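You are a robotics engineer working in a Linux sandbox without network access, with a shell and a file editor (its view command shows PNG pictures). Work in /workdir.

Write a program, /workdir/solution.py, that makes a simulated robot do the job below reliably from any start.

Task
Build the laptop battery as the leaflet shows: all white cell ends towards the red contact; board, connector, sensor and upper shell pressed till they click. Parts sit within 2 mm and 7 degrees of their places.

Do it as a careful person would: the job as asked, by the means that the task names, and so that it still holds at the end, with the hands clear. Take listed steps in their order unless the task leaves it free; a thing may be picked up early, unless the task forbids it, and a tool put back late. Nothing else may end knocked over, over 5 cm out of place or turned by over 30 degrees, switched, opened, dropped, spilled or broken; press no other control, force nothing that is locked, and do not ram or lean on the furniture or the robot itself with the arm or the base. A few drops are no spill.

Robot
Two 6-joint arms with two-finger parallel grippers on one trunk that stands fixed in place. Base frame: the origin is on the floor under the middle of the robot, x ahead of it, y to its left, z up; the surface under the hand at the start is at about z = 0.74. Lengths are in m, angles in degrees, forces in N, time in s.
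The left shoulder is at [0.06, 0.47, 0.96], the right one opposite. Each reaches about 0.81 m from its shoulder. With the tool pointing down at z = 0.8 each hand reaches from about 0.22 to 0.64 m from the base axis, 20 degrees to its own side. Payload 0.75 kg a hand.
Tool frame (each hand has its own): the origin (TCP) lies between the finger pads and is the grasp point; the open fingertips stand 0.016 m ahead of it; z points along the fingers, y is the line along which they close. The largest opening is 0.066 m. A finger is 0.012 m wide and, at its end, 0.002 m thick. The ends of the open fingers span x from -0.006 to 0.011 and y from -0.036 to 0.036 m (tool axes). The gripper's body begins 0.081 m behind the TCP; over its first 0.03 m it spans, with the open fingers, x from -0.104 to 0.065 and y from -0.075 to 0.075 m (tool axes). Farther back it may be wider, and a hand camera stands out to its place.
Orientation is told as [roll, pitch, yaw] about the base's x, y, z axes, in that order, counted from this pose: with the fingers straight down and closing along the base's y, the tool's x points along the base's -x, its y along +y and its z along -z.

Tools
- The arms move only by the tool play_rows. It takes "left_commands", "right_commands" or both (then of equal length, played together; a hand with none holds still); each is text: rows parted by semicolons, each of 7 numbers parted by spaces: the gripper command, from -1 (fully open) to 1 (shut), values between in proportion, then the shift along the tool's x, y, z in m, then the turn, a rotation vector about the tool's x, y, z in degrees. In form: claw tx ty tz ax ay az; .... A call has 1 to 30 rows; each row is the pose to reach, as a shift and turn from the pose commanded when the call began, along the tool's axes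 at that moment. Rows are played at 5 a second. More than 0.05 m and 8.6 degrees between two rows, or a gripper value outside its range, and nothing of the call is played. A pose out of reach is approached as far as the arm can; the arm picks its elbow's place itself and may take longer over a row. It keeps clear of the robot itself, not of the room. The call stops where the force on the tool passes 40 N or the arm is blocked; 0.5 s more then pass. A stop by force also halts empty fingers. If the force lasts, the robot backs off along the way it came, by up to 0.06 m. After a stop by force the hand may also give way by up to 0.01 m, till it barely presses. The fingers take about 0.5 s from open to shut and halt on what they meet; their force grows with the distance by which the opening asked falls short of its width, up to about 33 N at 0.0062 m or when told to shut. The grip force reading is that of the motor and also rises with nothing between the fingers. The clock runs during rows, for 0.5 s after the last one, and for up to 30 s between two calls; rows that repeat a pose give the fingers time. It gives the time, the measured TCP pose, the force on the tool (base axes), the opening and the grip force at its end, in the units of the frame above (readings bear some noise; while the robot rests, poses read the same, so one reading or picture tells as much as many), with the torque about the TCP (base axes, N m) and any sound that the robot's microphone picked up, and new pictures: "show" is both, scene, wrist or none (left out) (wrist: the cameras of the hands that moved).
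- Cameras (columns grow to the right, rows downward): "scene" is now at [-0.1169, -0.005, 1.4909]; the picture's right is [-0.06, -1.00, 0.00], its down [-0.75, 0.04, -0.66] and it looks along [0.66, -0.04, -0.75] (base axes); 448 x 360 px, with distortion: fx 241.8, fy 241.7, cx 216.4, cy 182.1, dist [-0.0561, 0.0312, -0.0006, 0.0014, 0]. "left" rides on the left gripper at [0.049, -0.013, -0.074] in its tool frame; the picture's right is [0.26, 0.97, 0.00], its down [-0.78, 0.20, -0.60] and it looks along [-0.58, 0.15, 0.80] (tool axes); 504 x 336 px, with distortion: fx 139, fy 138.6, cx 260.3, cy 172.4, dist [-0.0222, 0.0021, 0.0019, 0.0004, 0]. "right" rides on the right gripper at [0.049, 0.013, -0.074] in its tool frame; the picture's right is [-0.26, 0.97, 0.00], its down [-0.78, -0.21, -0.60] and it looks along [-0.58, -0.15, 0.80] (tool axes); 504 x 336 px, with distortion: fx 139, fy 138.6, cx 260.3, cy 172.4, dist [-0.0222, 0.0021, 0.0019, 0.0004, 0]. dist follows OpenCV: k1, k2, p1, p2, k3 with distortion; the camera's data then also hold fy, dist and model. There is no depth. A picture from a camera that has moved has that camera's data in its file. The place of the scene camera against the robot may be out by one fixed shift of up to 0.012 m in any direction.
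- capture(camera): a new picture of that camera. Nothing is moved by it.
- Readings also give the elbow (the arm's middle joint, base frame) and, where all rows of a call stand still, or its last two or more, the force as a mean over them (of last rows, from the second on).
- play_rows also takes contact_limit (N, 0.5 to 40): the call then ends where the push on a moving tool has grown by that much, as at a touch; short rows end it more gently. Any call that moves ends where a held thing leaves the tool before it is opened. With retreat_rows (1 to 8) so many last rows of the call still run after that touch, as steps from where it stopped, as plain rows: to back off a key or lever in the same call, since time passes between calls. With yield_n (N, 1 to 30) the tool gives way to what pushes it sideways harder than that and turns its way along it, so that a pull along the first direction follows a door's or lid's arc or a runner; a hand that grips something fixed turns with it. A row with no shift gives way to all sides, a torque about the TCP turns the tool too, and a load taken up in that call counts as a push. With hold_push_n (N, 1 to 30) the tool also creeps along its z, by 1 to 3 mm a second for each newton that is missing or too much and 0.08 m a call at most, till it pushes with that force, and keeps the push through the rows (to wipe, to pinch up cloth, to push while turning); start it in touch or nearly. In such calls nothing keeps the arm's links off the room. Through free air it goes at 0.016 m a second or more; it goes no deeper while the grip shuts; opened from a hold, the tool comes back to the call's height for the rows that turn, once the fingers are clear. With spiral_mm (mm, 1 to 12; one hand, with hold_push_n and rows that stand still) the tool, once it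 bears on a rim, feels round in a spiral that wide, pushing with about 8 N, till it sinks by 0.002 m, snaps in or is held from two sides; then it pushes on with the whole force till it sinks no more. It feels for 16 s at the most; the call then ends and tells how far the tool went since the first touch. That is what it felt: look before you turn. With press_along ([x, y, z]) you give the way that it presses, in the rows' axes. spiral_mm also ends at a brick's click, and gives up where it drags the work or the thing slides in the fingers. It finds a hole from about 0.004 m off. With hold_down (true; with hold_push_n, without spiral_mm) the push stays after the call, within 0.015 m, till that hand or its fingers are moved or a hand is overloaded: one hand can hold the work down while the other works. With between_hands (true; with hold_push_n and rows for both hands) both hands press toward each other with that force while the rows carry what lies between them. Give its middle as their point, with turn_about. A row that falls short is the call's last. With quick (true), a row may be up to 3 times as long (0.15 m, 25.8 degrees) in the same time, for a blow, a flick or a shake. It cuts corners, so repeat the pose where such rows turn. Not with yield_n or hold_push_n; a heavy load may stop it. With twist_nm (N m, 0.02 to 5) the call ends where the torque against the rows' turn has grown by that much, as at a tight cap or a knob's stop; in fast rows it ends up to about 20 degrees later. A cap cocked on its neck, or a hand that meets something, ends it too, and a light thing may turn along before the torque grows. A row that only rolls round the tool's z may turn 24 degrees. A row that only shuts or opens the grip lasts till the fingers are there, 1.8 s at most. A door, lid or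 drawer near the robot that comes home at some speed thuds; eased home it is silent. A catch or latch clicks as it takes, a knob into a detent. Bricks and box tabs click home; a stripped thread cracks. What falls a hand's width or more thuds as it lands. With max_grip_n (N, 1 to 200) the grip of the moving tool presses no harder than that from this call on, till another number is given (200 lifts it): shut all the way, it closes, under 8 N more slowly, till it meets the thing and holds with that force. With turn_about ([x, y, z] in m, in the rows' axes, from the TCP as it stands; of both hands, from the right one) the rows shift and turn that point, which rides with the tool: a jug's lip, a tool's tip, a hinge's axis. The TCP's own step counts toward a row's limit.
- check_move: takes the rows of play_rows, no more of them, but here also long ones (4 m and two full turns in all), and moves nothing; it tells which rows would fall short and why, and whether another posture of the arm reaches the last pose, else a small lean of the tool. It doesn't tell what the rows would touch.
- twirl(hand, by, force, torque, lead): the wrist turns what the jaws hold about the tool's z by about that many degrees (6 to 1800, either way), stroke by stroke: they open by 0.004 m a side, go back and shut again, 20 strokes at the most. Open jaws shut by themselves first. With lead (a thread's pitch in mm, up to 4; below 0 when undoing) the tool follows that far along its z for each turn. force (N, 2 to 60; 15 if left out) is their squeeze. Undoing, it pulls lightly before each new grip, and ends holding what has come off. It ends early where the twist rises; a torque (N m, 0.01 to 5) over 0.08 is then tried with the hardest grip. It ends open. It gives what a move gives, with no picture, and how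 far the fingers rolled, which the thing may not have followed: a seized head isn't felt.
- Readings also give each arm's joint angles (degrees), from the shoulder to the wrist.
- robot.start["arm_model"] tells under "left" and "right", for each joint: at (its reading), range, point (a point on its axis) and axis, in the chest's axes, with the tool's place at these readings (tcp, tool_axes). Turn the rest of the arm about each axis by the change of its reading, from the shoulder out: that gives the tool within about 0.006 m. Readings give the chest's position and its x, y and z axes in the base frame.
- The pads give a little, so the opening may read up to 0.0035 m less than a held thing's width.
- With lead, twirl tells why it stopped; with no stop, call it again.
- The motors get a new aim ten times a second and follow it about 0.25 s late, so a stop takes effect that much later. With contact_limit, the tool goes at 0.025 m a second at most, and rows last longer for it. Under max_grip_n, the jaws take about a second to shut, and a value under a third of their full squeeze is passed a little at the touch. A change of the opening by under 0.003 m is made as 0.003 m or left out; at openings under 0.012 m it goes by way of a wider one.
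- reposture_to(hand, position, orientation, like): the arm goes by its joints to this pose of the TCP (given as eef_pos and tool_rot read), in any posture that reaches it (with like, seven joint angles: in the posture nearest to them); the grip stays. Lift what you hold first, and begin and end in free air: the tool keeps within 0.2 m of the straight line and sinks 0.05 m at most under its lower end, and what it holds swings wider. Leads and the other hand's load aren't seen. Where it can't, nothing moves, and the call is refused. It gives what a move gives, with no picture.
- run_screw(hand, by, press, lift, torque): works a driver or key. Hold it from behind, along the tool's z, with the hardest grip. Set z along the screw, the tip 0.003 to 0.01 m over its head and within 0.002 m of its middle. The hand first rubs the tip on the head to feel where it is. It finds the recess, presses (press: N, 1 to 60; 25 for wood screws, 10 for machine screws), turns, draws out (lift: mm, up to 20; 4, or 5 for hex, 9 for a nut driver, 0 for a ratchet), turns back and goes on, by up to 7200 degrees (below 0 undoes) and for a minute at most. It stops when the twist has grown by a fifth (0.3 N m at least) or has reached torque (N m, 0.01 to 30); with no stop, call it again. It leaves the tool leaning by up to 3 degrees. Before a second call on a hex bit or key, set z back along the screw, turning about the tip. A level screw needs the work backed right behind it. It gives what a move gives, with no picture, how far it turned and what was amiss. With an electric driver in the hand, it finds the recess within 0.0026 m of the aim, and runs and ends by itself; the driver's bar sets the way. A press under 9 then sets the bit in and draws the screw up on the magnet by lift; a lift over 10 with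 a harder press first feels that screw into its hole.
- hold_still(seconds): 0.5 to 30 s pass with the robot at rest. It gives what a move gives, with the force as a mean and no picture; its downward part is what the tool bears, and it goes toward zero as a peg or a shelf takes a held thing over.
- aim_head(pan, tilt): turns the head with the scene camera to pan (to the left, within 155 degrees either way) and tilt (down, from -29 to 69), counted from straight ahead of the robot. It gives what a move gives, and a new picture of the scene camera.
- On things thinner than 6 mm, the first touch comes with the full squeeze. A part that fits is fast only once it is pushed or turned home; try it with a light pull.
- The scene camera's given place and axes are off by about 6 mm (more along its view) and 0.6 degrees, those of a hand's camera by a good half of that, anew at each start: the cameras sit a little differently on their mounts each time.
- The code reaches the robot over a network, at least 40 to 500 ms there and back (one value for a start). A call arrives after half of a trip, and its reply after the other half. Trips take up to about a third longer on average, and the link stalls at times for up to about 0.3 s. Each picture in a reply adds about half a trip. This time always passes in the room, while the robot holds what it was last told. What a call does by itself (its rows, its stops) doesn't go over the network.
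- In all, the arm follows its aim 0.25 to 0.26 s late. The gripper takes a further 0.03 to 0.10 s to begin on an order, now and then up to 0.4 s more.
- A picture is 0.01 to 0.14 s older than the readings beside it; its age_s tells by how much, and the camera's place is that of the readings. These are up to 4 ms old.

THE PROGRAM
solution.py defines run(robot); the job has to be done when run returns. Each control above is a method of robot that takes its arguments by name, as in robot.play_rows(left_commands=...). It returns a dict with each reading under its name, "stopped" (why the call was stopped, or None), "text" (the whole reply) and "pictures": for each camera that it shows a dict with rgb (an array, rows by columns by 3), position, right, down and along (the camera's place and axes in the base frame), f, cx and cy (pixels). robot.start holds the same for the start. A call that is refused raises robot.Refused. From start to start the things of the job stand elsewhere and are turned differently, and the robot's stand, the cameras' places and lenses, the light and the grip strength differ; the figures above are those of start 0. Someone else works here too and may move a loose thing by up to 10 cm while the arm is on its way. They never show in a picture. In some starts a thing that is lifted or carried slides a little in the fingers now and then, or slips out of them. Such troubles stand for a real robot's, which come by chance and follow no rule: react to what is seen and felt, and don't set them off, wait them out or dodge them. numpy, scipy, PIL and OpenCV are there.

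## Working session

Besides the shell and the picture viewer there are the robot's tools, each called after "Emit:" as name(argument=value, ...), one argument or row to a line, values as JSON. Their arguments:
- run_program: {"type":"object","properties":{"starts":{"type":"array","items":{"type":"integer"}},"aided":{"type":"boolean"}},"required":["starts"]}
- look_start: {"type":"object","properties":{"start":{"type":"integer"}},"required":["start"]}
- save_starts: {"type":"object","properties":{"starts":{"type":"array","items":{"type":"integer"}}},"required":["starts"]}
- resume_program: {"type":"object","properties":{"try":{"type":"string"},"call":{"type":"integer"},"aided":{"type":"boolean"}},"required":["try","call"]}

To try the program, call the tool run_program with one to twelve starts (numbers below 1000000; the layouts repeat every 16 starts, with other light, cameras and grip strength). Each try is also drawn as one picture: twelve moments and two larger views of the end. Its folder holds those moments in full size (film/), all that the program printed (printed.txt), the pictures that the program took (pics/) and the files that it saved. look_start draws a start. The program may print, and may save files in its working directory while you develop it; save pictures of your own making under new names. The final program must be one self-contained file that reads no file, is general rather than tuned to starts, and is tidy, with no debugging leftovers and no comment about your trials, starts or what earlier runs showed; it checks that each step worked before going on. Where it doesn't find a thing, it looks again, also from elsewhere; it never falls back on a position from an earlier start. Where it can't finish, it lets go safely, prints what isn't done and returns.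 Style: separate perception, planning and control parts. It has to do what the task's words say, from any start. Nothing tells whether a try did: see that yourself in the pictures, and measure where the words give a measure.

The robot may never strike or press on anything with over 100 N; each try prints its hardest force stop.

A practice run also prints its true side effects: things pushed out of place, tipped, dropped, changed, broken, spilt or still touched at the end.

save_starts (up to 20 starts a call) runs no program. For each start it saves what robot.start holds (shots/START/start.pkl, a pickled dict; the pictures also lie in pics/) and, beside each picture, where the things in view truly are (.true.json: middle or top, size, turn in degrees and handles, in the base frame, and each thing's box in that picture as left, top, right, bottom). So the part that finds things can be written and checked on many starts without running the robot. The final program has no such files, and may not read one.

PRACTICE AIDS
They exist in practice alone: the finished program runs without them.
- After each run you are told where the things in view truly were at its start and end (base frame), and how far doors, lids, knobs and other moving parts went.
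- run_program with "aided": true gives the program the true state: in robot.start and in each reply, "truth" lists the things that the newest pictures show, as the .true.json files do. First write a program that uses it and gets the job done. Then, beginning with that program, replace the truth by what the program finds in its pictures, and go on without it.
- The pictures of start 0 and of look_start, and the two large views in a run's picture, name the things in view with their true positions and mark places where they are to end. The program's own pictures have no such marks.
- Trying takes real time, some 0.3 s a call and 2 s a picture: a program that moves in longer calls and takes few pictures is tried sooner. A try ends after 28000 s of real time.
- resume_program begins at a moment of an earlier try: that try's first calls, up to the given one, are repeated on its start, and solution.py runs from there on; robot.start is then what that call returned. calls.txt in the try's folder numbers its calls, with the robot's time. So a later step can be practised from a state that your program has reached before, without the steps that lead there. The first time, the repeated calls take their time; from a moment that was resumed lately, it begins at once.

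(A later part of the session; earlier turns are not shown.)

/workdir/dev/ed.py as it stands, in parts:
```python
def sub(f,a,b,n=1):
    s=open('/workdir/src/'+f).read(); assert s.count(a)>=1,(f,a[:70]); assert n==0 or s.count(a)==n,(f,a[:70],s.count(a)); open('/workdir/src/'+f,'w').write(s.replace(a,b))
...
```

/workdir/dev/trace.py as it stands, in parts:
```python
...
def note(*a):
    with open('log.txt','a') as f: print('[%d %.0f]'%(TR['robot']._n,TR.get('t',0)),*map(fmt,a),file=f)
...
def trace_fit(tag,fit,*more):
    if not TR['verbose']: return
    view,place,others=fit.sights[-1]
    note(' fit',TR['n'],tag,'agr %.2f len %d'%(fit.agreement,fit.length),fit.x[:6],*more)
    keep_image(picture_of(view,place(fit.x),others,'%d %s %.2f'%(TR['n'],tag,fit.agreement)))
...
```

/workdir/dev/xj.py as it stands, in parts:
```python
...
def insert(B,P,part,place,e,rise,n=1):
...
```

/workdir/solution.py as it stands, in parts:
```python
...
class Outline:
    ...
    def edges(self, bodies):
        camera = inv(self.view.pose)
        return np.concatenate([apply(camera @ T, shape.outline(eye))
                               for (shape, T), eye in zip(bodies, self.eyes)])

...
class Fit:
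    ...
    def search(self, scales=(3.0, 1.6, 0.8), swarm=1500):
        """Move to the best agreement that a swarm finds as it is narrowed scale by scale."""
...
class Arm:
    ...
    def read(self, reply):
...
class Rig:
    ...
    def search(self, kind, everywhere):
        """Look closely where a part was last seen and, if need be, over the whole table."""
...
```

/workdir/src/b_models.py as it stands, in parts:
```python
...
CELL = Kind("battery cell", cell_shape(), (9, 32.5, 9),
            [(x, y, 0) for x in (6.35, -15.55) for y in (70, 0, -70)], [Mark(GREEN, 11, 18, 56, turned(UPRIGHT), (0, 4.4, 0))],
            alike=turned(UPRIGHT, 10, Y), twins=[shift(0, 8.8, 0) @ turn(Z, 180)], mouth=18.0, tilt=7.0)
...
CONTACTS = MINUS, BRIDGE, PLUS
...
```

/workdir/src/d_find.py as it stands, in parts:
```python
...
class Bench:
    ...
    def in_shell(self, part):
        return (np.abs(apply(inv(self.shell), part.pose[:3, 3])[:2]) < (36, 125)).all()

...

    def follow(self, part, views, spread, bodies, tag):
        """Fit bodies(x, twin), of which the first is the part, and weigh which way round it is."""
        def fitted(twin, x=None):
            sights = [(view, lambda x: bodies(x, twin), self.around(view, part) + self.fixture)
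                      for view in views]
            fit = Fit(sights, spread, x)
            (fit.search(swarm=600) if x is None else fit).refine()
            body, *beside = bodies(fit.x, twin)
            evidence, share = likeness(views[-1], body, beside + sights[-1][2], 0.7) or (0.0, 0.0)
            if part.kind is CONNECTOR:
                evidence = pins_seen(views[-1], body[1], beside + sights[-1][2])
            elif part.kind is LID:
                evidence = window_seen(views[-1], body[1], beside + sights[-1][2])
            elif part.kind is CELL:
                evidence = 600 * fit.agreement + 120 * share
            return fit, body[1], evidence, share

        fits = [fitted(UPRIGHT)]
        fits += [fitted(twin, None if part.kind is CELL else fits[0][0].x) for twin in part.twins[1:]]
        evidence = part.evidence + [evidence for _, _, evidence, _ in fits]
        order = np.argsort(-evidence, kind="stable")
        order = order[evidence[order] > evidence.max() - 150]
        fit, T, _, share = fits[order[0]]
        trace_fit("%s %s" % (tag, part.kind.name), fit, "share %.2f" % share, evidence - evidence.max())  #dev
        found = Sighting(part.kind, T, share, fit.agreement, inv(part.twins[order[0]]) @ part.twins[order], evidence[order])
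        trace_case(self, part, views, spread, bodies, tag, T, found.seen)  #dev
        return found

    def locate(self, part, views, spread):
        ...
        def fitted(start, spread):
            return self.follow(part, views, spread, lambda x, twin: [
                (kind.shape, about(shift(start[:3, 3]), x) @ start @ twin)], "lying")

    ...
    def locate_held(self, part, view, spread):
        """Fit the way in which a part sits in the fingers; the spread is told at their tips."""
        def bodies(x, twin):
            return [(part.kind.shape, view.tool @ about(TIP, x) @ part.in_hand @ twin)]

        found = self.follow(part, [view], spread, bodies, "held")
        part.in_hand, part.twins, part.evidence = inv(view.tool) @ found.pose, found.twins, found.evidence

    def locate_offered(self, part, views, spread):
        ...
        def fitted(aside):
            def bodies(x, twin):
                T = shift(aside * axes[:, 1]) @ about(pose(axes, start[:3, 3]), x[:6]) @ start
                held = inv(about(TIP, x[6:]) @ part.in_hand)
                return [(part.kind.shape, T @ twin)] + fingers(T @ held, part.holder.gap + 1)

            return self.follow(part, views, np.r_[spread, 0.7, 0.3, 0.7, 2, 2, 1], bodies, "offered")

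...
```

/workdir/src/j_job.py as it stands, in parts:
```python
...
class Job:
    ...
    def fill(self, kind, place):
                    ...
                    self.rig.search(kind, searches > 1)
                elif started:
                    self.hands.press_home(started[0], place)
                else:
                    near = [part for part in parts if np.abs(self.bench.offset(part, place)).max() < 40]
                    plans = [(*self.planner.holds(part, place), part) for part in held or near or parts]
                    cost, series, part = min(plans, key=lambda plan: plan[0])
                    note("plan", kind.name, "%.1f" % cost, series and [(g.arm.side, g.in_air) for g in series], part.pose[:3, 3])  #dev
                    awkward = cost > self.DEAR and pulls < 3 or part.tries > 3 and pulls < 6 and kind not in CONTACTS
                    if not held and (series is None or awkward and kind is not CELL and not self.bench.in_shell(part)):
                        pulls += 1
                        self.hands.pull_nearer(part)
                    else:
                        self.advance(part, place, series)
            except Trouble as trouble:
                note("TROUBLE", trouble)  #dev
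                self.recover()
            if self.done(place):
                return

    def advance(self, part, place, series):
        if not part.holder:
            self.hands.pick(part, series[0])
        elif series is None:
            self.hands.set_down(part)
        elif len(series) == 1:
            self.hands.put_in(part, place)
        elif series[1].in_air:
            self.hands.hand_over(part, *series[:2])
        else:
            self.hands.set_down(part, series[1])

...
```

```bash
cd /workdir && python3 - <<'E'
import sys; sys.path.insert(0,'dev')
from ed import *
sub('d_find.py','def follow(self, part, views, spread, bodies, tag):','def follow(self, part, views, spread, bodies):')
sub('d_find.py','''        trace_fit("%s %s" % (tag, part.kind.name)''','''        tag = trace_tag()  #dev
        trace_fit("%s %s" % (tag, part.kind.name)''')
sub('d_find.py','''@ start @ twin)], "lying")''','''@ start @ twin)])''')
sub('d_find.py','''spread, bodies, "held")''','''spread, bodies)''')
sub('d_find.py','''bodies, "offered")''','''bodies)''')
sub('j_job.py','''                    awkward = cost > self.DEAR and pulls < 3 or part.tries > 3 and pulls < 6 and kind not in CONTACTS
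                    if not held and (series is None or awkward and kind is not CELL and not self.bench.in_shell(part)):
''','''                    if not held and (series is None or self.awkward(part, cost, pulls)):
''')
sub('j_job.py','''    def advance(self, part, place, series):''','''    def awkward(self, part, cost, pulls):
        """Whether a part is better shifted before it is picked up. A cell rolls, so that comes late for it."""
        if self.bench.in_shell(part):
            return False
        missed = part.tries > 3 and pulls < 6 and part.kind not in CONTACTS
        dear = cost > self.DEAR and pulls < 3
        return missed and dear if part.kind is CELL else missed or dear

    def advance(self, part, place, series):''')
sub('j_job.py','''    except Trouble as trouble:
        print("Stopped: %s." % trouble)
''','''    except Exception as trouble:
        trace_error()  #dev
        print("Stopped: %s." % trouble)
''')
E
cat >> dev/trace.py <<'E'
import sys, traceback
def trace_tag():
    f=sys._getframe(2)
    while f:
        n={'locate':'lying','locate_held':'held','locate_offered':'offered'}.get(f.f_code.co_name)
        if n: return n
        f=f.f_back
def trace_error(): note('ERROR',traceback.format_exc()); print(traceback.format_exc())
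E
grep -n "tries" src/*.py; grep -n "#dev" src/c_fit.py src/d_detect.py src/e_kin.py; cat dev/lib.py | head -40
```

```text
src/d_find.py:12:        self.tries = self.regrasps = self.presses = 0
src/d_find.py:58:        """Give the part other axes, as one of its symmetries allows."""
src/d_find.py:74:        self.tries = self.presses = 0
src/f_plan.py:222:        entries = [Entry(kind, self.bench.seat(place), end) for end in (1, -1)]
src/f_plan.py:224:        home = self.stand_cost(arm, entries[0].last @ tools, openings, part, spare)
src/f_plan.py:226:            home += self.stretch_cost(arm, entries[0].seat, tools)
src/f_plan.py:227:        for entry in entries:
src/g_arm.py:141:    def settle(self, goal, tolerance=0.8, point=TIP, tries=4, free=True):
src/g_arm.py:143:        for _ in range(tries):
src/h_handle.py:139:        part.tries, part.shaky = part.tries + 1, True
src/h_handle.py:142:        arm.settle(goal, 1.2, tries=2, free=False)
src/h_handle.py:186:        if part.tries > 4:
src/h_handle.py:189:        part.tries += 1
src/h_handle.py:303:        part.lying, part.tries = moved, 0
src/j_job.py:57:        missed = part.tries > 3 and pulls < 6 and part.kind not in CONTACTS
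src/d_detect.py:98:            note("  pins side %d facing %.2f shown %d period %.1f swing %.3f share %.2f" % (side, facing, shown.sum(), period, swing_seen, share))  #dev
src/d_detect.py:108:    if shown.any(): note("  window %.0f shown %.2f" % (np.median(tone[shown]), shown.mean()))  #dev
import glob,pickle,sys,time,os,json
sys.path.insert(0,'/workdir/dev')
for _f in sorted(glob.glob('/workdir/src/[a-z]_*.py')): exec(compile(open(_f).read(),_f,'exec'))
from mont import mont,bgr,zoom
np.set_printoptions(suppress=True,linewidth=200,precision=2)
if 'TABLE_TONE' not in globals(): TABLE_TONE=np.array([125.,132,138])
def overlay(view,bodies,others=(),crop=None,z=4,gamma=0.6,reach=400,col=(0,255,0)):
    o=Outline(view,bodies,others,reach)
    px=o.locate(o.edges(bodies))[0] if len(o.edge) else np.zeros((0,2))
    if crop is None:
        lo=np.maximum(px.min(0)-8,0).astype(int); hi=np.minimum(px.max(0)+8,[view.width,view.height]).astype(int); crop=(*lo,*hi)
    im=bgr({'rgb':view.rgb.clip(0,255).astype(np.uint8)},crop,z,False,gamma)
    for u,v in (px-crop[:2]+.5)*z:
        if 0<=u<im.shape[1] and 0<=v<im.shape[0]: im[int(v),int(u)]=col
    return im
def load(run): return pickle.load(open(glob.glob('/workdir/runs/%s/D.pkl'%run)[0],'rb'))
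def pic(d): return d['o']['pictures'][d['side']]
def trace_fit(*a): pass
def trace_call(*a): pass
def note(*a): pass
def survey(s):
    D=load('012_start%d'%s); views=[]
    for d in D['views']:
        v=View(d['pic']); v.pose,v.tool,v.gap,v.q,v.side=d['pose'],d['tool'],d['gap'],d['q'],d['side']; views.append(v)
    S=View(D['scene']); S.rgb*=table_gain(S,D['shell'])
    for vs in(views[:9],views[9:]):
        g=np.median([table_gain(v,D['shell']) for v in vs[:4]],0)
        for v in vs: v.rgb*=g
    return D,views,S
def truth_pose(t):
    T=shift(np.array(t['centre'])*1000); n=t['name']
    if 'contact' in n: return T@turn(Z,t['yaw'])
    if n in('control board','connector','heat sensor'): return T@turn(Z,t['yaw']+270)@turn(Y,t['tilt'])
    return T@turn(Z,t['yaw']+90)@turn(X,0)
def truth_parts(s):
    names={k.name:k for k in KINDS}; seen={}
    for f in sorted(glob.glob('/workdir/shots/%d/pics/*.true.json'%(s%16))):
        for t in json.load(open(f))['things']:
            if t['name'] in names: seen[tuple(t['centre'])]=(names[t['name']],truth_pose(t))
    return list(seen.values())
```

```bash
cd /workdir && cat src/c_fit.py
```

```text
# ======================================================================================
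# Perception: pictures, and the fitting of shapes to their edges
# ======================================================================================

class View:
    """One picture with its lens and the believed pose of its camera."""

    BLUR = 0.6

    def __init__(self, picture, gain=1.0):
        self.lens = np.array([[picture["f"], 0, picture["cx"]],
                              [0, picture["fy"], picture["cy"]], [0, 0, 1]])
        self.dist = np.array(picture["dist"], float)
        axes = np.array([picture["right"], picture["down"], picture["along"]], float).T
        self.told = pose(Rotation.from_matrix(axes).as_matrix(),
                         1000 * np.array(picture["position"]))
        self.pose = self.told.copy()
        self.rgb = np.asarray(picture["rgb"], np.float32) * np.float32(gain)
        self.height, self.width = self.rgb.shape[:2]
        self.arm = self.q = self.tool = self.gap = None

    def pixels(self, points):
        """Pixels of points that are given in the camera's frame."""
        depth = np.maximum(points[..., 2], 1.0)
        x, y = points[..., 0] / depth, points[..., 1] / depth
        k1, k2, p1, p2, k3 = self.dist
        r2 = np.minimum(x * x + y * y, 9.0)
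        gain = 1 + r2 * (k1 + r2 * (k2 + r2 * k3))
        u = x * gain + 2 * p1 * x * y + p2 * (r2 + 2 * x * x)
        v = y * gain + p1 * (r2 + 2 * y * y) + 2 * p2 * x * y
        return np.stack([u, v], -1) * self.lens.diagonal()[:2] + self.lens[:2, 2]

    def project(self, points):
        return self.pixels(apply(inv(self.pose), points))

    def rays(self, pixels):
        """Directions, in the base frame, in which pixels look."""
        flat = cv2.undistortPointsIter(np.array(pixels, float).reshape(-1, 1, 2), self.lens,
                                       self.dist, None, None, (3, 20, 1e-6)).reshape(-1, 2)
        return np.c_[flat, np.ones(len(flat))] @ self.pose[:3, :3].T

    def on_level(self, pixels, z):
        rays, eye = self.rays(pixels), self.pose[:3, 3]
        return eye + rays * ((z - eye[2]) / rays[:, 2:])

    def inside(self, pixels, margin=3):
        return ((pixels > margin) & (pixels < np.array([self.width, self.height]) - 1 - margin)).all(-1)

    @property
    def hand(self):
        """The fingers that stand in the picture."""
        return [] if self.tool is None else fingers(self.tool, self.gap)

    @functools.lru_cache(maxsize=8)
    def slopes(self, smooth):
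        """The picture's gradient (rows, columns, direction, colour), a pixel weight that
        evens out strong and faint edges, and the local brightness."""
        soft = cv2.GaussianBlur(self.rgb, (0, 0), smooth)
        slope = np.stack(np.gradient(soft, axis=(1, 0)), 2)
        step = np.sqrt((slope ** 2).sum((2, 3))) * np.float32(2.5 * self.width_of_edge(smooth))
        step = cv2.GaussianBlur(cv2.dilate(step, np.ones((5, 5))), (0, 0), 1.5)
        return slope, 1 / (step + 25), cv2.GaussianBlur(self.rgb.mean(2), (0, 0), 3)

    def width_of_edge(self, smooth):
        return np.sqrt(self.BLUR ** 2 + smooth ** 2 + 1 / 3)


def cast(bodies, eye, rays, shrink=0.0):
    """Depth and shaded colour of what rays meet among (shape, pose) pairs."""
    first = np.full(len(rays), np.inf)
    colour = np.tile(TABLE_TONE, (len(rays), 1))
    for shape, T in bodies:
        centre = T[:3, 3] - eye
        near = np.flatnonzero(centre @ centre - (rays @ centre) ** 2 / (rays ** 2).sum(1) < shape.radius ** 2)
        if len(near):
            t, tone, normal = shape.cast(-centre @ T[:3, :3], rays[near] @ T[:3, :3], shrink)
            hit = t < first[near]
            first[near[hit]] = t[hit]
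            colour[near[hit]] = tone[hit] * (0.6 + 0.4 * np.maximum(normal[hit] @ T[2, :3], 0))[:, None]
    return first, colour


class Outline:
    """Points along the visible edges of some bodies, grouped into short pieces, each with
    the contrast that the bodies' colours let one expect."""

    STEP, PIECE = 1.0, 9

    def __init__(self, view, bodies, others=(), reach=260.0):
        self.view = view
        self.eyes = [apply(inv(T), view.pose[:3, 3]) for _, T in bodies]
        edges = self.edges(bodies)
        probe = view.pixels(edges[:, :1] + np.linspace(0, 1, 9)[:, None] * np.diff(edges, axis=1))
        pace = np.linalg.norm(np.diff(probe, axis=1), axis=2).clip(1e-3, 150)
        run = np.c_[np.zeros(len(pace)), pace.cumsum(1)]
        count = np.ceil(run[:, -1] / self.STEP).astype(int)
        self.edge = np.repeat(np.arange(len(edges)), count)
        self.along = np.concatenate([np.interp((np.arange(n) + 0.5) / n * r[-1], r, np.linspace(0, 1, 9))
                                     for n, r in zip(count, run)])
        self.part = 1.0 / count[self.edge]
        self.length = run[self.edge, -1] * self.part
        self.piece = self.edge * 1000 + np.concatenate([np.arange(n) * max(1, round(n / self.PIECE)) // n
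                                                        for n in count])
        points = self.points(edges)
        self.keep((points[:, 2] > 12) & view.inside(view.pixels(points), 4)
                  & (np.linalg.norm(points, axis=1) < reach))
        eye, scene = view.pose[:3, 3], list(bodies) + list(others)
        rays = apply(view.pose, self.points(edges)) - eye
        self.keep(cast(scene, eye, rays, 0.03)[0] > 1)
        if not len(self.edge):
            self.expected = np.zeros((0, 3))
            return
        pixels, normals = self.locate(edges)
        first, count = np.unique(self.piece, return_index=True, return_counts=True)[1:]
        middle = first + count // 2
        ahead, behind = (cast(scene, eye, view.rays(pixels[middle] + side * normals[middle]))[1]
                         for side in (0.15, -0.15))
        self.expected = 2 * (ahead - behind) / (ahead + behind).mean(1, keepdims=True)

    def keep(self, chosen):
        self.edge, self.along = self.edge[chosen], self.along[chosen]
        self.part, self.length = self.part[chosen], self.length[chosen]
        self.piece = np.unique(self.piece[chosen], return_inverse=True)[1]

    def edges(self, bodies):
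        camera = inv(self.view.pose)
        return np.concatenate([apply(camera @ T, shape.outline(eye))
                               for (shape, T), eye in zip(bodies, self.eyes)])

    def points(self, edges, ahead=0.0):
        t = (self.along + ahead * self.part)[:, None]
        return edges[self.edge, 0] * (1 - t) + edges[self.edge, 1] * t

    def locate(self, edges):
        pixels = self.view.pixels(self.points(edges))
        run = self.view.pixels(self.points(edges, 0.1)) - pixels
        normals = run[:, ::-1] * [1, -1]
        return pixels, normals / (np.linalg.norm(normals, axis=1, keepdims=True) + 1e-12)

    def scores(self, points, normals, chosen, smooth):
        """From -1 to 1, for each of a stack of placings of the chosen points: how well the
        picture shows the expected contrasts there. Hue counts for more than shade."""
        view = self.view
        slope, weight, _ = view.slopes(smooth)
        wanted = 3 * self.expected - 2 * self.expected.mean(1, keepdims=True)
        wanted = (wanted / (np.linalg.norm(wanted, axis=1, keepdims=True) + 1))[self.piece[chosen]].astype(np.float32)
        at = view.pixels(points).astype(np.float32)
        total = 0.0
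        for k in (0, 1):
            seen = cv2.remap(slope[:, :, k] * weight[..., None], at, None, cv2.INTER_LINEAR)
            total += seen.reshape(len(at), -1) @ (wanted * normals[:, k:k + 1]).ravel()
        return total * 2.5 * view.width_of_edge(smooth) / (np.linalg.norm(wanted, axis=1).sum() + 1e-6)

    def agreement(self, bodies, smooth=0.6):
        if len(self.edge) < 10:
            return 0.0
        edges = self.edges(bodies)
        return float(self.scores(self.points(edges)[None], self.locate(edges)[1], slice(None), smooth)[0])

    def linearise(self, place, x, spread):
        """Some of the points, their normals, and how they move for each parameter's spread."""
        size = np.linalg.norm(self.expected, axis=1)[self.piece]
        chosen = np.flatnonzero(size >= min(0.3, np.median(size)))
        chosen = chosen[::1 + len(chosen) // 400]
        edges = self.edges(place(x))
        points, normals = self.points(edges)[chosen], self.locate(edges)[1][chosen]
        moves = np.stack([self.points(self.edges(place(x + 0.01 * e)))[chosen] - points for e in np.diag(spread)])
        across = ((self.view.pixels(points + moves) - self.view.pixels(points)) * normals).sum(2)
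        return chosen, points, normals, 100 * moves, 100 * across

    def equations(self, place, x, smooth):
        """Normal equations for a step of the parameters x of place(x). The picture's gradient
        is explained by blurred edges whose contrasts are solved for along with the step."""
        view, size = self.view, len(x)
        slope, weight, level = view.slopes(smooth)
        pixels, normals = self.locate(self.edges(place(x)))
        moves = np.stack([((view.pixels(self.points(self.edges(place(x + 0.01 * e)))) - pixels) * normals).sum(1)
                          for e in np.eye(size)], 1) * 100
        width = view.width_of_edge(smooth)
        radius = int(np.ceil(2.4 * width))
        grid = np.array([g for g in itertools.product(range(-radius, radius + 1), repeat=2)
                         if np.hypot(*g) <= radius + 0.5])
        near = np.rint(pixels).astype(int)[:, None] + grid
        offset = near - pixels[:, None]
        bell = np.exp(-(offset ** 2).sum(2) / (2 * width ** 2)) / (2 * np.pi * width ** 2)
        bell *= self.length[:, None] * view.inside(near, 0)
        flank = bell * (offset * normals[:, None]).sum(2) / width ** 2
        cells, row = np.unique(near[..., 1].clip(0, view.height - 1) * view.width
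                               + near[..., 0].clip(0, view.width - 1), return_inverse=True)
        row = (2 * row.reshape(bell.shape)[..., None] + [0, 1]).ravel()
        starts = np.arange(len(pixels) + 1) * 2 * len(grid)

        def spread(values):
            return sparse.csc_matrix(((values[..., None] * normals[:, None]).ravel(), row, starts),
                                     (2 * len(cells), len(pixels)))

        member = sparse.csr_matrix((np.ones(len(pixels)), self.piece, np.arange(len(pixels) + 1)))
        drawn, moved = (spread(bell) @ member).tocsr(), spread(flank)
        seen = slope.reshape(-1, 2, 3)[cells].reshape(-1, 3)
        even = np.repeat(weight.ravel()[cells], 2) * 3.3
        centre = near[:, len(grid) // 2]
        bright = member.T @ level[centre[:, 1].clip(0, view.height - 1),
                                  centre[:, 0].clip(0, view.width - 1)] / np.bincount(self.piece)
        likely = self.expected * bright[:, None]
        firm = 1 / (0.6 * np.linalg.norm(likely, axis=1) + 0.15 * bright + 3) ** 2
        trust = even
        for _ in range(2):
            weighted = sparse.diags(trust) @ drawn
            solver = splu((weighted.T @ weighted + sparse.diags(firm)).tocsc())
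            contrast = solver.solve(weighted.T @ (seen * trust[:, None]) + firm[:, None] * likely)
            left = seen - drawn @ contrast
            used, misfit = trust, (left ** 2).sum(1) * even ** 2
            trust = even / np.sqrt(1 + np.repeat(misfit[::2] + misfit[1::2], 2) * width ** 2 / 0.2)
        H, g = np.zeros((size, size)), np.zeros(size)
        for k in range(3):
            J = (moved @ (contrast[self.piece, k:k + 1] * moves)) * used[:, None]
            cross = weighted.T @ J
            H += J.T @ J - cross.T @ solver.solve(cross)
            g += J.T @ (left[:, k] * used)
        return H, g


class Fit:
    """Fits parameters, which are expected within `spread` of zero, to pictures. A sight is a
    view, a function from the parameters to (shape, pose) pairs, and bodies that may hide them."""

    def __init__(self, sights, spread, x=None, reach=260.0):
        self.sights, self.spread, self.reach = sights, np.asarray(spread, float), reach
        self.x = np.zeros(len(spread)) if x is None else np.array(x, float)
        self.information = np.zeros((len(spread), len(spread)))
        self.agreement = self.length = 0.0

    def outlines(self):
        found = [(Outline(view, place(self.x), others, self.reach), place) for view, place, others in self.sights]
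        return [(outline, place) for outline, place in found if len(outline.edge) >= 10]

    def search(self, scales=(3.0, 1.6, 0.8), swarm=1500):
        """Move to the best agreement that a swarm finds as it is narrowed scale by scale."""
        parts = [(outline, *outline.linearise(place, self.x, self.spread)) for outline, place in self.outlines()]
        if not parts:
            return self
        chance, size = np.random.default_rng(len(parts[0][2])), len(self.x)
        across = np.concatenate([part[-1] for part in parts], 1)
        steps = np.r_[np.zeros((1, size)), chance.normal(size=(swarm, size))]
        for scale in np.repeat(scales, 3):
            score = np.mean([outline.scores(points + np.tensordot(steps, moves, 1), normals, chosen, scale)
                             for outline, chosen, points, normals, moves, _ in parts], 0)
            best = steps[np.argsort(0.002 * ((steps + self.x / self.spread) ** 2).sum(1) - score)[:20]]
            tight = 4 * np.eye(size) + across @ across.T * size / (across.shape[1] * scale ** 2)
            noise = chance.normal(size=(300, size)) @ np.linalg.inv(np.linalg.cholesky(tight))
            steps = np.r_[best, np.repeat(best, 15, 0) + noise]
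        self.x = self.x + best[0] * self.spread
        return self

    def refine(self, smoothing=(1.0, 0.6)):
        prior = np.diag(self.spread ** -2.0)
        for smooth in smoothing:
            outlines = self.outlines()
            for _ in range(5 if outlines else 0):
                H, g = map(sum, zip(*(outline.equations(place, self.x, smooth) for outline, place in outlines)))
                step = np.linalg.solve(H + prior, g - prior @ self.x)
                self.x, self.information = self.x + 1.2 * step, H
                if step @ H @ step < 1.0:
                    break
        return self.rate(outlines)

    def rate(self, outlines):
        self.length = sum(len(outline.edge) for outline, _ in outlines)
        self.agreement = sum(len(outline.edge) * outline.agreement(place(self.x))
                             for outline, place in outlines) / max(self.length, 1)
        return self

    @property
    def covariance(self):
        return np.linalg.inv(self.information + np.diag(self.spread ** -2.0))
```

```bash
cd /workdir && for f in runs/02[0-7]_*/log.txt; do awk -v f=$f '/ plan /{last=$0} / pull /{ if (last ~ /battery cell/) {print f": "$0; c=4}} c>0&&/truth|pulled/{print "    "$0; c--}' $f; done | cut -c1-200 | head -50
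```

```text
runs/020_start96/log.txt: [473 1123] pull left [666.5 90.8 767.9] [0.7 -0.2 -0.7] [-87.6 8.2 -0.0]
    [474 1128]    truth lying err [1.4 1.6 -1.6] tool [-1.0 1.8 1.8] start off 1.3 tilt 0 
    [474 1128]    truth lying err [-15.1 -8.0 11.6] tool [8.2 -8.4 -17.0] start off 26.2 tilt 0 
    [474 1128]    truth lying err [1.3 1.6 -1.5] tool [-0.9 1.7 1.6] start off 13.3 tilt 0 
    [474 1128]    truth lying err [1.5 1.6 -1.7] tool [-1.0 1.8 1.9] start off 12.9 tilt 0 
runs/021_start112/log.txt: [457 934] pull left [661.4 80.9 767.8] [0.7 -0.2 -0.7] [-39.8 3.5 -0.0]
    [458 940]    truth lying err [1.5 -1.4 -1.6] tool [0.7 -0.7 2.4] start off 2.9 tilt 0 
    [458 940]    truth lying err [-16.2 -10.5 11.6] tool [10.2 -10.1 -17.3] start off 28.2 tilt 0 
    [458 940]    truth lying err [1.4 -1.4 -1.5] tool [0.7 -0.7 2.3] start off 15.3 tilt 0 
    [458 940]    truth lying err [1.5 -1.3 -1.7] tool [0.6 -0.6 2.5] start off 11.0 tilt 0 
runs/022_start117/log.txt: [506 1010] pull left [677.3 137.5 768.8] [0.6 -0.2 -0.8] [-76.2 44.0 -0.0]
    [507 1015]    truth lying err [-0.1 0.9 -1.0] tool [-0.6 1.1 0.5] start off 1.4 tilt 176 
    [507 1015]    truth lying err [-0.7 0.7 -0.2] tool [-0.3 0.9 -0.5] start off 25.3 tilt 176 
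    [507 1015]    truth lying err [-0.5 0.8 -0.5] tool [-0.4 1.0 -0.0] start off 12.4 tilt 176 
    [507 1015]    truth lying err [0.1 1.1 -1.4] tool [-0.8 1.3 0.9] start off 13.7 tilt 176 
runs/023_start128/log.txt: [512 976] pull left [676.3 84.4 767.6] [0.7 -0.2 -0.7] [-39.8 3.6 -0.0]
    [513 982]    truth lying err [1.7 0.5 -2.8] tool [0.2 1.4 3.0] start off 1.8 tilt 0 
    [513 982]    truth lying err [-16.2 -8.5 10.8] tool [9.4 -8.1 -17.2] start off 26.7 tilt 0 
    [513 982]    truth lying err [1.6 0.5 -2.7] tool [0.2 1.4 2.9] start off 13.7 tilt 0 
    [513 982]    truth lying err [1.9 0.5 -3.0] tool [0.1 1.5 3.2] start off 12.5 tilt 0 
runs/023_start146/log.txt: [474 1060] pull right [641.0 -78.5 768.8] [0.6 0.4 -0.7] [-3.5 25.8 -0.0]
    [475 1068]    truth lying err [-1.4 -0.4 -1.0] tool [1.7 0.3 -0.3] start off 1.8 tilt 103 
    [475 1068]    truth lying err [-9.5 -15.7 2.8] tool [8.7 -8.9 -13.8] start off 25.3 tilt 103 
    [475 1068]    truth lying err [-10.6 -9.0 3.2] tool [6.9 -2.5 -12.2] start off 12.3 tilt 103 
    [475 1068]    truth lying err [1.5 2.3 -2.5] tool [0.2 1.3 3.5] start off 13.9 tilt 103 
runs/023_start146/log.txt: [485 1085] pull right [631.5 -57.9 770.7] [0.6 0.4 -0.7] [-1.5 26.0 -0.0]
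    [486 1091]    truth lying err [-8.8 -6.9 2.1] tool [5.8 -1.6 -9.7] start off 5.1 tilt 112 
    [486 1091]    truth lying err [-12.8 -19.5 4.9] tool [10.3 -10.5 -18.8] start off 28.5 tilt 112 
    [486 1091]    truth lying err [-11.0 -8.9 3.5] tool [6.8 -2.2 -12.7] start off 15.9 tilt 112 
    [486 1091]    truth lying err [-5.2 -3.6 0.2] tool [4.1 -0.6 -4.8] start off 11.8 tilt 112 
runs/023_start146/log.txt: [494 1106] pull right [630.4 -56.7 770.5] [0.6 0.4 -0.7] [-0.9 26.0 -0.0]
    [495 1112]    truth lying err [-9.4 -7.3 2.1] tool [6.3 -1.6 -10.1] start off 4.6 tilt 112 
    [495 1112]    truth lying err [-11.6 -18.7 3.9] tool [10.1 -10.4 -17.0] start off 27.3 tilt 112 
    [495 1112]    truth lying err [-12.0 -9.9 3.7] tool [7.5 -2.6 -13.8] start off 14.6 tilt 112 
    [495 1112]    truth lying err [-3.7 -2.3 -0.5] tool [3.3 -0.2 -2.9] start off 12.9 tilt 112 
runs/023_start146/log.txt: [496 1117] pull right [636.5 -58.4 769.1] [0.6 0.4 -0.7] [-2.3 25.9 -0.0]
    [497 1122]    truth lying err [0.6 1.5 -1.5] tool [1.0 -0.3 1.9] start off 1.1 tilt 112 
    [502 1133] pulled [0.4 -3.3 1.0]
    [506 1138]    truth lying err [0.8 1.4 -1.8] tool [0.7 -0.5 2.3] start off 7.3 tilt 112 
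runs/023_start146/log.txt: [506 1138] pull left [623.3 65.3 767.1] [0.5 -0.5 -0.7] [4.1 -25.7 -0.0]
    [508 1149]    truth lying err [3.1 -3.9 -1.3] tool [-2.1 1.3 4.6] start off 2.1 tilt 112 
    [508 1149]    truth lying err [6.1 -9.5 -3.8] tool [-5.0 1.6 10.7] start off 24.8 tilt 112 
    [508 1149]    truth lying err [4.4 -6.4 -2.4] tool [-3.4 1.4 7.2] start off 11.8 tilt 112 
    [508 1149]    truth lying err [1.9 -1.7 -0.3] tool [-1.0 1.2 2.1] start off 14.4 tilt 112 
runs/023_start146/log.txt: [527 1203] pull right [643.5 -62.3 769.0] [0.6 0.4 -0.7] [-5.4 25.4 -0.0]
    [528 1214]    truth lying err [-4.7 -3.4 0.6] tool [3.4 -0.6 -4.7] start off 2.9 tilt 112 
    [528 1214]    truth lying err [-13.3 -21.1 6.8] tool [9.7 -11.6 -20.9] start off 28.6 tilt 112 
    [528 1214]    truth lying err [-8.4 -6.9 2.5] tool [5.3 -1.8 -9.6] start off 15.7 tilt 112 
    [528 1214]    truth lying err [-2.5 -1.2 -0.9] tool [2.5 0.2 -1.5] start off 10.4 tilt 112 
runs/023_start146/log.txt: [536 1230] pull right [641.8 -63.1 766.9] [0.6 0.4 -0.7] [-4.5 25.6 -0.0]
```

```bash
cd /workdir && cat src/d_detect.py | head -150; cat src/e_kin.py
```

```text
# ======================================================================================
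# Perception: finding things anywhere on the table
# ======================================================================================

def level(xs, ys, z):
    return np.stack(np.broadcast_arrays(xs[:, None], ys, z), -1)


def sample(view, image, points):
    """What an image that goes with the view holds at a grid of points; zero outside it."""
    points = apply(inv(view.pose), points)
    pixels = np.where(points[..., 2:] > 0.3 * np.abs(points).max(-1, keepdims=True), view.pixels(points), -9)
    return cv2.remap(image, pixels.astype(np.float32), None, cv2.INTER_LINEAR)


def tones(rgb):
    """Two colour ratios and, with less weight, the brightness."""
    logs = np.log(np.asarray(rgb, np.float32) + 12)
    return np.stack([logs[..., 0] - logs[..., 1], logs[..., 2] - logs[..., 1], 0.8 * logs.mean(-1)], -1)


def nearness(seen, colour):
    """From 0 to 1: how near tones are to a colour, told against the colour of the table."""
    own = tones(colour)
    width = 0.4 * np.linalg.norm(own - tones(TABLE_TONE))
    return np.exp(-((seen - own) ** 2).sum(-1) / (2 * width ** 2)).astype(np.float32)


def without_rests(view):
    """A picture with the pink rests, and so the shadows on them, painted over in the table's tone."""
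    redness = tones(cv2.GaussianBlur(view.rgb, (0, 0), 0.6))[..., :1] / tones(PINK)[0]
    painted = copy.copy(view)
    painted.rgb = view.rgb + np.float32(np.clip(1.8 * redness - 0.45, 0, 1) * (TABLE_TONE - view.rgb))
    return painted


def table_gain(view, shell):
    """The factors that give the table round the shell its usual colour."""
    colours = sample(view, view.rgb, apply(shell, level(np.arange(-170, 170, 5.0), np.arange(-420, 280, 5.0), 0.0)))
    colours = colours[colours.mean(-1) > 70]
    return TABLE_TONE / np.median(colours, 0) if len(colours) > 300 else np.ones(3)


def likeness(view, body, others=(), slack=0.0):
    """How much a body, shifted by up to `slack` mm, brings the expected tones nearer to the
    picture: as a sum over pixels and as a share. None where too little of it shows."""
    shape, T = body
    corners = apply(inv(view.pose) @ T, np.concatenate(shape.corners))
    pixels = view.pixels(corners).clip(0, (view.width, view.height))
    if corners[:, 2].mean() < 30 or view.inside(pixels).mean() < 0.5 and np.ptp(pixels, axis=0).min() < 60:
        return None
    step = np.ptp(pixels, axis=0).max() // 90 + 1
    pad = int(round(slack * view.lens[0, 0] / corners[:, 2].mean() / step))
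    low = np.floor(pixels.min(0) - 4 * step)
    size = np.ceil((pixels.max(0) - low) / step + 4).astype(int)
    grid = low + step * (np.stack(np.meshgrid(*map(np.arange, 2 * size)), -1) / 2 - 0.25)
    rays, eye, fine = view.rays(grid), view.pose[:3, 3], grid.shape[:2]
    (depth, colour), (behind, backdrop) = cast([body], eye, rays), cast(others, eye, rays)
    shown = (depth < behind) & view.inside(grid, 0).ravel()
    if shown.sum() < max(24, 0.3 * np.isfinite(depth).sum()):
        return None
    window = cv2.warpAffine(cv2.GaussianBlur(view.rgb, (0, 0), 0.4 * step) if step > 1 else view.rgb,
                            np.c_[step * np.eye(2), low - step * pad], tuple(size + 2 * pad),
                            flags=cv2.WARP_INVERSE_MAP | cv2.INTER_LINEAR, borderMode=cv2.BORDER_REPLICATE)

    def coarse(values):
        values = cv2.GaussianBlur(np.float32(values).reshape(*fine, -1), (0, 0), 1.5)
        return cv2.resize(values, tuple(size), interpolation=cv2.INTER_AREA)

    near = cv2.dilate(coarse(shown), np.ones((7, 7))) > 0.2
    bare = near & (coarse(np.isfinite(depth) | np.isfinite(behind)) < 0.05)
    if bare.any():
        backdrop[np.isinf(behind)] = np.median(window[pad:pad + size[1], pad:pad + size[0]][bare], 0)
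    with_it, without = (tones(coarse(c))[near] for c in (np.where(shown[:, None], colour, backdrop), backdrop))
    seen = np.lib.stride_tricks.sliding_window_view(tones(window), near.shape + (3,))[:, :, 0]
    seen = seen[:, :, near].reshape(-1, *with_it.shape)
    misfit, plain = (((seen - expected) ** 2).sum((1, 2)) for expected in (with_it, without))
    best = (plain - misfit).argmax()
    return (plain[best] - misfit[best]) * step ** 2, 1 - misfit[best] / plain[best]


def pins_seen(view, T, others):
    """How much a picture speaks for a connector's pins being on the side that its pose says:
    their stripes are looked for on both sides."""
    eye, along, total = view.pose[:3, 3], np.arange(-14, 14.1, 0.5), 0.0
    for side in 1, -1:
        points = apply(T, level(np.array([-1.0, 0, 1]), along, side * CONNECTOR.half[2]))
        facing = side * T[:3, 2] @ unit(eye - points[1].mean(0))
        pixels = view.project(points[1])
        shown = view.inside(pixels) & (cast(others, eye, points[1] - eye)[0] > 1)
        period = PIN_PITCH * np.linalg.norm(np.diff(pixels, axis=0), axis=1).mean() / 0.5
        if facing > 0.4 and shown.sum() > 24 and period > 3.8:
            colours = np.log(sample(view, view.rgb, points).mean(0)[shown] + 12)
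            warmth = colours[:, 0] - colours[:, 2]
            warmth -= np.polyval(np.polyfit(along[shown], warmth, 2), along[shown])
            swing_seen = 2 * abs(warmth @ np.exp(2j * np.pi * along[shown] / PIN_PITCH)) / shown.sum()
            share = swing_seen / (0.3 * np.exp(-16 / period ** 2))
            note("  pins side %d facing %.2f shown %d period %.1f swing %.3f share %.2f" % (side, facing, shown.sum(), period, swing_seen, share))  #dev
            total += side * np.clip(3 * share - 1, -1, 1) * facing * shown.mean() * period
    return total


def window_seen(view, T, others):
    """How much a picture speaks for the upper shell's dark window being where its pose says."""
    eye, points = view.pose[:3, 3], apply(T, level(np.array([20.5, 22.5]), np.arange(-67, -42, 2.0), LID.half[2]))
    tone = sample(view, view.rgb, points).mean(-1).ravel()
    shown = (tone > 0) & (cast(others, eye, points.reshape(-1, 3) - eye, -2.0)[0] > 1)
    if shown.any(): note("  window %.0f shown %.2f" % (np.median(tone[shown]), shown.mean()))  #dev
    return 120 * np.clip((75 - tone[shown]) / 20, -1, 1).sum() / len(tone)


def find_shell(view):
    """The pose of the lower shell by its looks from above, and how well they match."""
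    step, eye = 3.0, view.pose[:3, 3]
    xs, ys = np.arange(180, 820, step), np.arange(-620, 620, step)
    plan = sample(view, view.rgb, level(xs, ys, TABLE_Z + 5))
    patch = level(np.arange(-49, 50, 1.0), np.arange(-139, 140, 1.0), TABLE_Z + 5)
    best = -1.0, None
    for yaw in (0, -6, 6, 180):
        rays = (patch + 450 * X - eye).reshape(-1, 3)
        T = shift(450, 0, TABLE_Z) @ turn(Z, yaw)
        looks = cast([(SHELL, T), (NEST, T)], eye, rays)[1].reshape(patch.shape).astype(np.float32)
        looks = cv2.resize(cv2.GaussianBlur(looks, (0, 0), 3), None, fx=1 / step, fy=1 / step, interpolation=cv2.INTER_AREA)
        _, score, _, (column, row) = cv2.minMaxLoc(cv2.matchTemplate(plan, looks, cv2.TM_CCOEFF_NORMED))
        if score > best[0]:
            best = score, shift(xs[row] + 48, ys[column] + 138, TABLE_Z) @ turn(Z, yaw)
    return best


class Survey:
    """Pictures of the table from many places, taken together. Known bodies are left out of
    account; those of the backdrop may have something lying on them."""

    STEP = 2.5
    XS, YS = np.arange(200, 800, STEP), np.arange(-600, 600, STEP)

    def __init__(self, views, known, backdrop=()):
        self.views, self.known, self.backdrop = views, known, list(backdrop)
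        self.open = [self.open_pixels(view, view.hand + known) for view in views]
        self.tones = [tones(view.rgb) for view in views]
        self.on_rest = cv2.blur(np.float32(self.plan(PINK, level(self.XS, self.YS, TABLE_Z + 6)) > 0.25), (17, 17))

    @staticmethod
    def open_pixels(view, bodies):
        """1 where a picture shows none of the bodies."""
        grid = np.stack(np.meshgrid(np.arange(1, view.width, 3), np.arange(1, view.height, 3)), -1)
        free = np.isinf(cast(bodies, view.pose[:3, 3], view.rays(grid))[0]).reshape(grid.shape[:2])
        return cv2.resize(cv2.erode(np.float32(free), np.ones((3, 3))), (view.width, view.height))

    def sharpness(self, view, points):
# ======================================================================================
# Kinematics, and where the tool truly is
# ======================================================================================

class Chain:
    """Kinematics of one arm. The joints are waist, shoulder, elbow, forearm roll, wrist
    pitch and wrist roll; all functions take stacks of postures or poses."""

    UPPER, FORE, HAND = np.array([59.5, 0.0, 300.0]), 300.0, 200.0
    LOW = np.array([-170, -100, 24, -170, 10, -171])
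    HIGH = np.array([170, 69.3, 148, 170, 122, 171])
    WEIGHT = np.array([1, 2, 1, 1, 1, 1])
    STIFFNESS = np.array([0.75, 4.6, 4.0, 0.18, 0.65, 0.18])  # N m for each degree

    def __init__(self, shoulder):
        self.shoulder = np.asarray(shoulder, float)

    @staticmethod
    def spin(axis, angles):
        c, s = np.cos(np.radians(angles)), np.sin(np.radians(angles))
        i, j = (axis + 1) % 3, (axis + 2) % 3
        R = np.zeros(np.shape(angles) + (3, 3))
        R[..., axis, axis], R[..., i, i], R[..., j, j], R[..., j, i], R[..., i, j] = 1, c, c, s, -s
        return R

    def forward(self, q):
        q = np.moveaxis(np.asarray(q, float), -1, 0)
        waist = self.spin(2, q[0])
        fore = waist @ self.spin(1, q[1] + q[2])
        R = fore @ self.spin(2, q[3]) @ self.spin(1, q[4]) @ self.spin(2, q[5])
        T = np.zeros(R.shape[:-2] + (4, 4))
        T[..., :3, :3], T[..., 3, 3] = R, 1
        T[..., :3, 3] = (self.shoulder + waist @ self.spin(1, q[1]) @ self.UPPER
                         + self.FORE * fore[..., 2] + self.HAND * R[..., 2])
        return T

    def inverse(self, T):
        """Postures for tool poses. A pose beyond the reach gives an elbow below its range."""
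        R = T[..., :3, :3]
        x, y, z = np.moveaxis(T[..., :3, 3] - self.HAND * R[..., 2] - self.shoulder, -1, 0)
        upper, offset = np.linalg.norm(self.UPPER), np.arctan2(self.UPPER[0], self.UPPER[2])
        cos = ((x * x + y * y + z * z - upper ** 2 - self.FORE ** 2) / (2 * upper * self.FORE)).clip(-1, 1)
        bend = np.arccos(cos)
        lift = np.arctan2(np.hypot(x, y), z) - np.arctan2(self.FORE * np.sin(bend), upper + self.FORE * cos)
        waist, shoulder, elbow = np.degrees([np.arctan2(y, x), lift - offset, bend + offset])
        M = np.swapaxes(self.spin(2, waist) @ self.spin(1, shoulder + elbow), -1, -2) @ R
        wrist = np.degrees([np.arctan2(M[..., 1, 2], M[..., 0, 2]), np.arccos(M[..., 2, 2].clip(-1, 1)),
                            np.arctan2(M[..., 2, 1], -M[..., 2, 0])])
        return np.stack([waist, shoulder, elbow, *wrist], -1)

    def give(self, q, force):
        """How far the joints give way when the fingertips push with a force."""
        tips = (self.forward(q + 0.01 * np.r_[np.zeros((1, 6)), np.eye(6)]) @ TIP)[:, :3, 3]
        return (tips[1:] - tips[0]) / np.radians(0.01) / 1000 @ force / self.STIFFNESS

    def margin(self, q):
        """Degrees that are left to the nearest joint limit; those of the shoulder count double."""
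        return (np.minimum(q - self.LOW, self.HIGH - q) * self.WEIGHT).min(-1)

    def limited(self, q):
        return np.clip(q, self.LOW - 3 / self.WEIGHT, self.HIGH + 2 / self.WEIGHT ** 2)


class Calibration:
    """A Kalman filter for how the true tool pose differs from the read one: joint offsets, a
    shift of the shoulder and of the tool, sag, and a rest that holds only near one posture."""

    LASTING = np.array([1.4, 0.4, 0.5, 3.0, 2.5, 2.5, 10.0, 10.0, 3.0, 1.0, 0.7, 1.0, 0.4, 0.4, 0.5])
    LOCAL = np.array([0.7, 0.7, 0.7, 0.3, 0.3, 0.3])

    def __init__(self, chain):
        self.chain, self.q = chain, np.zeros(6)
        self.x = np.zeros(21)
        self.P = np.diag(np.r_[self.LASTING, self.LOCAL] ** 2)

    @staticmethod
    def offsets(q, x):
        upper, fore, hand = np.sin(np.radians([q[..., 1], q[..., 1] + q[..., 2], q[..., 1] + q[..., 2] + q[..., 4]]))
        load = np.stack([0 * fore, 0.6 * (upper + fore) - 1, fore - 1, 0 * fore, hand, 0 * fore], -1)
        return x[:6] + load * x[[12, 12, 13, 13, 14, 14]]

    def tool(self, q, x=None):
        """The true tool pose at these joint readings."""
        x = self.x if x is None else x
        return shift(x[6:9]) @ self.chain.forward(q + self.offsets(q, x)) @ shift(x[9:12]) @ from_vector(x[15:])

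    def posture(self, T):
        """The joint readings at which the tool truly has that pose."""
        x = self.x
        q = self.chain.inverse(shift(-x[6:9]) @ T @ inv(shift(x[9:12]) @ from_vector(x[15:])))
        return q - self.offsets(q - self.offsets(q, x), x)

    def margin(self, T):
        return self.chain.margin(self.posture(T))

    def move_to(self, q):
        keep = np.r_[np.ones(15), np.full(6, np.exp(-np.linalg.norm((q - self.q) / [20, 20, 30, 60, 60, 90])))]
        self.q, self.x = q, self.x * keep
        self.P = self.P * np.outer(keep, keep) + np.diag(np.r_[np.zeros(15), self.LOCAL ** 2] * (1 - keep ** 2))

    def jacobian(self):
        back = inv(self.tool(self.q))
        return np.array([to_vector(back @ self.tool(self.q, self.x + 0.01 * e)) for e in np.eye(21)]).T * 100

    def doubt(self):
        """A matrix that turns six unit normal numbers into an error of the tool pose."""
        J = self.jacobian()
        return np.linalg.cholesky(J @ self.P @ J.T + np.eye(6) * 0.02 ** 2)

    def learn(self, found, covariance):
        """Take in what a picture told about those six numbers."""
        gain = self.P @ self.jacobian().T @ np.linalg.inv(self.doubt()).T
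        self.x = self.x + gain @ found
        self.P = self.P - gain @ (np.eye(6) - covariance) @ gain.T


class Lag:
    """A Kalman filter for how far each joint rests from its command: it sags under the arm's
    weight, and friction holds it back against the way that it last went."""

    USUAL = np.array([[0, 0, 0.08, 0], [0, -1.0, 0.15, 0.85], [0, -0.4, 0.2, 0.2],
                      [0, 0, 0.12, 0], [0, -0.1, 0.23, 0], [0, 0, 0.14, 0]])
    DOUBT = np.array([[0.1, 0, 0.1, 0], [0.2, 0.7, 0.1, 0.3], [0.2, 0.4, 0.1, 0.15],
                      [0.1, 0, 0.1, 0], [0.2, 0.3, 0.1, 0], [0.1, 0, 0.1, 0]])

    def __init__(self):
        self.x, self.P = self.USUAL.copy(), self.DOUBT[:, None] ** 2 * np.eye(4)

    @staticmethod
    def terms(q, way):
        upper, fore, hand = np.sin(np.radians([q[1] + 11, q[1] + q[2], q[1] + q[2] + q[4]]))
        load = np.array([0, 0.7 * upper + 0.3 * fore, fore, 0, hand, 0])
        return np.c_[np.ones(6), load, way, way * load]

    def expected(self, q, way):
        return (self.terms(q, way) * self.x).sum(1)

    def learn(self, q, way, lag, travelled):
        self.P = self.P + np.diag([1, 0, 0.05, 0]) * (0.07 ** 2 + 0.1 ** 2 * min(travelled / 20, 1))
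        terms = self.terms(q, way)
        spread = np.einsum("jab,jb->ja", self.P, terms)
        gain = spread / ((spread * terms).sum(1, keepdims=True) + 0.15 ** 2)
        self.x = self.x + gain * np.clip(lag - self.expected(q, way), -1, 1)[:, None]
        self.P = self.P - gain[:, :, None] * spread[:, None]
```

```bash
cd /workdir && cat > dev/header.txt <<'E'
"""Builds the laptop battery: contacts, board, connector, sensor, six cells, upper shell.

Perception  finds the lower shell and the parts in the pictures, and fits their shapes to the edges.
Kinematics  learns, from pictures of the lower shell, where each hand truly is.
Planning    chooses grasps, hand-overs and ways through the air.
Control     moves the soft arms, handles the parts and leads them into their slots.
The job     takes the steps in their order, checks each one, and recovers from trouble.
"""

E
cat > dev/final <<'E'
#!/usr/bin/env python3
import glob,re,ast,sys
parts=[open(f).read().strip('\n') for f in sorted(glob.glob('/workdir/src/[a-z]_*.py'))]
text=open('/workdir/dev/header.txt').read()+'\n\n\n'.join(parts)+'\n'
text=''.join(l for l in text.splitlines(True) if not l.rstrip().endswith('#dev'))
tree=ast.parse(text)
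for w in('note(','trace_','#dev','pickle','open('):
    for n,l in enumerate(text.splitlines(),1):
        if re.search(r'(?<![\w.])'+re.escape(w),l): print('LEFT',n,l)
print('lines',text.count('\n'),'longest',max(map(len,text.splitlines())),'over 120:',sum(len(l)>120 for l in text.splitlines()))
open(sys.argv[1] if len(sys.argv)>1 else '/workdir/solution.py','w').write(text)
E
chmod +x dev/final; dev/final /tmp/final.py; python3 -m pyflakes /tmp/final.py 2>&1 | head -20; awk 'length>120{print NR": "length}' /tmp/final.py | wc -l; dev/save r28; dev/build
```

```text
lines 2768 longest 130 over 120: 25
python3.13: No module named pyflakes
25
```

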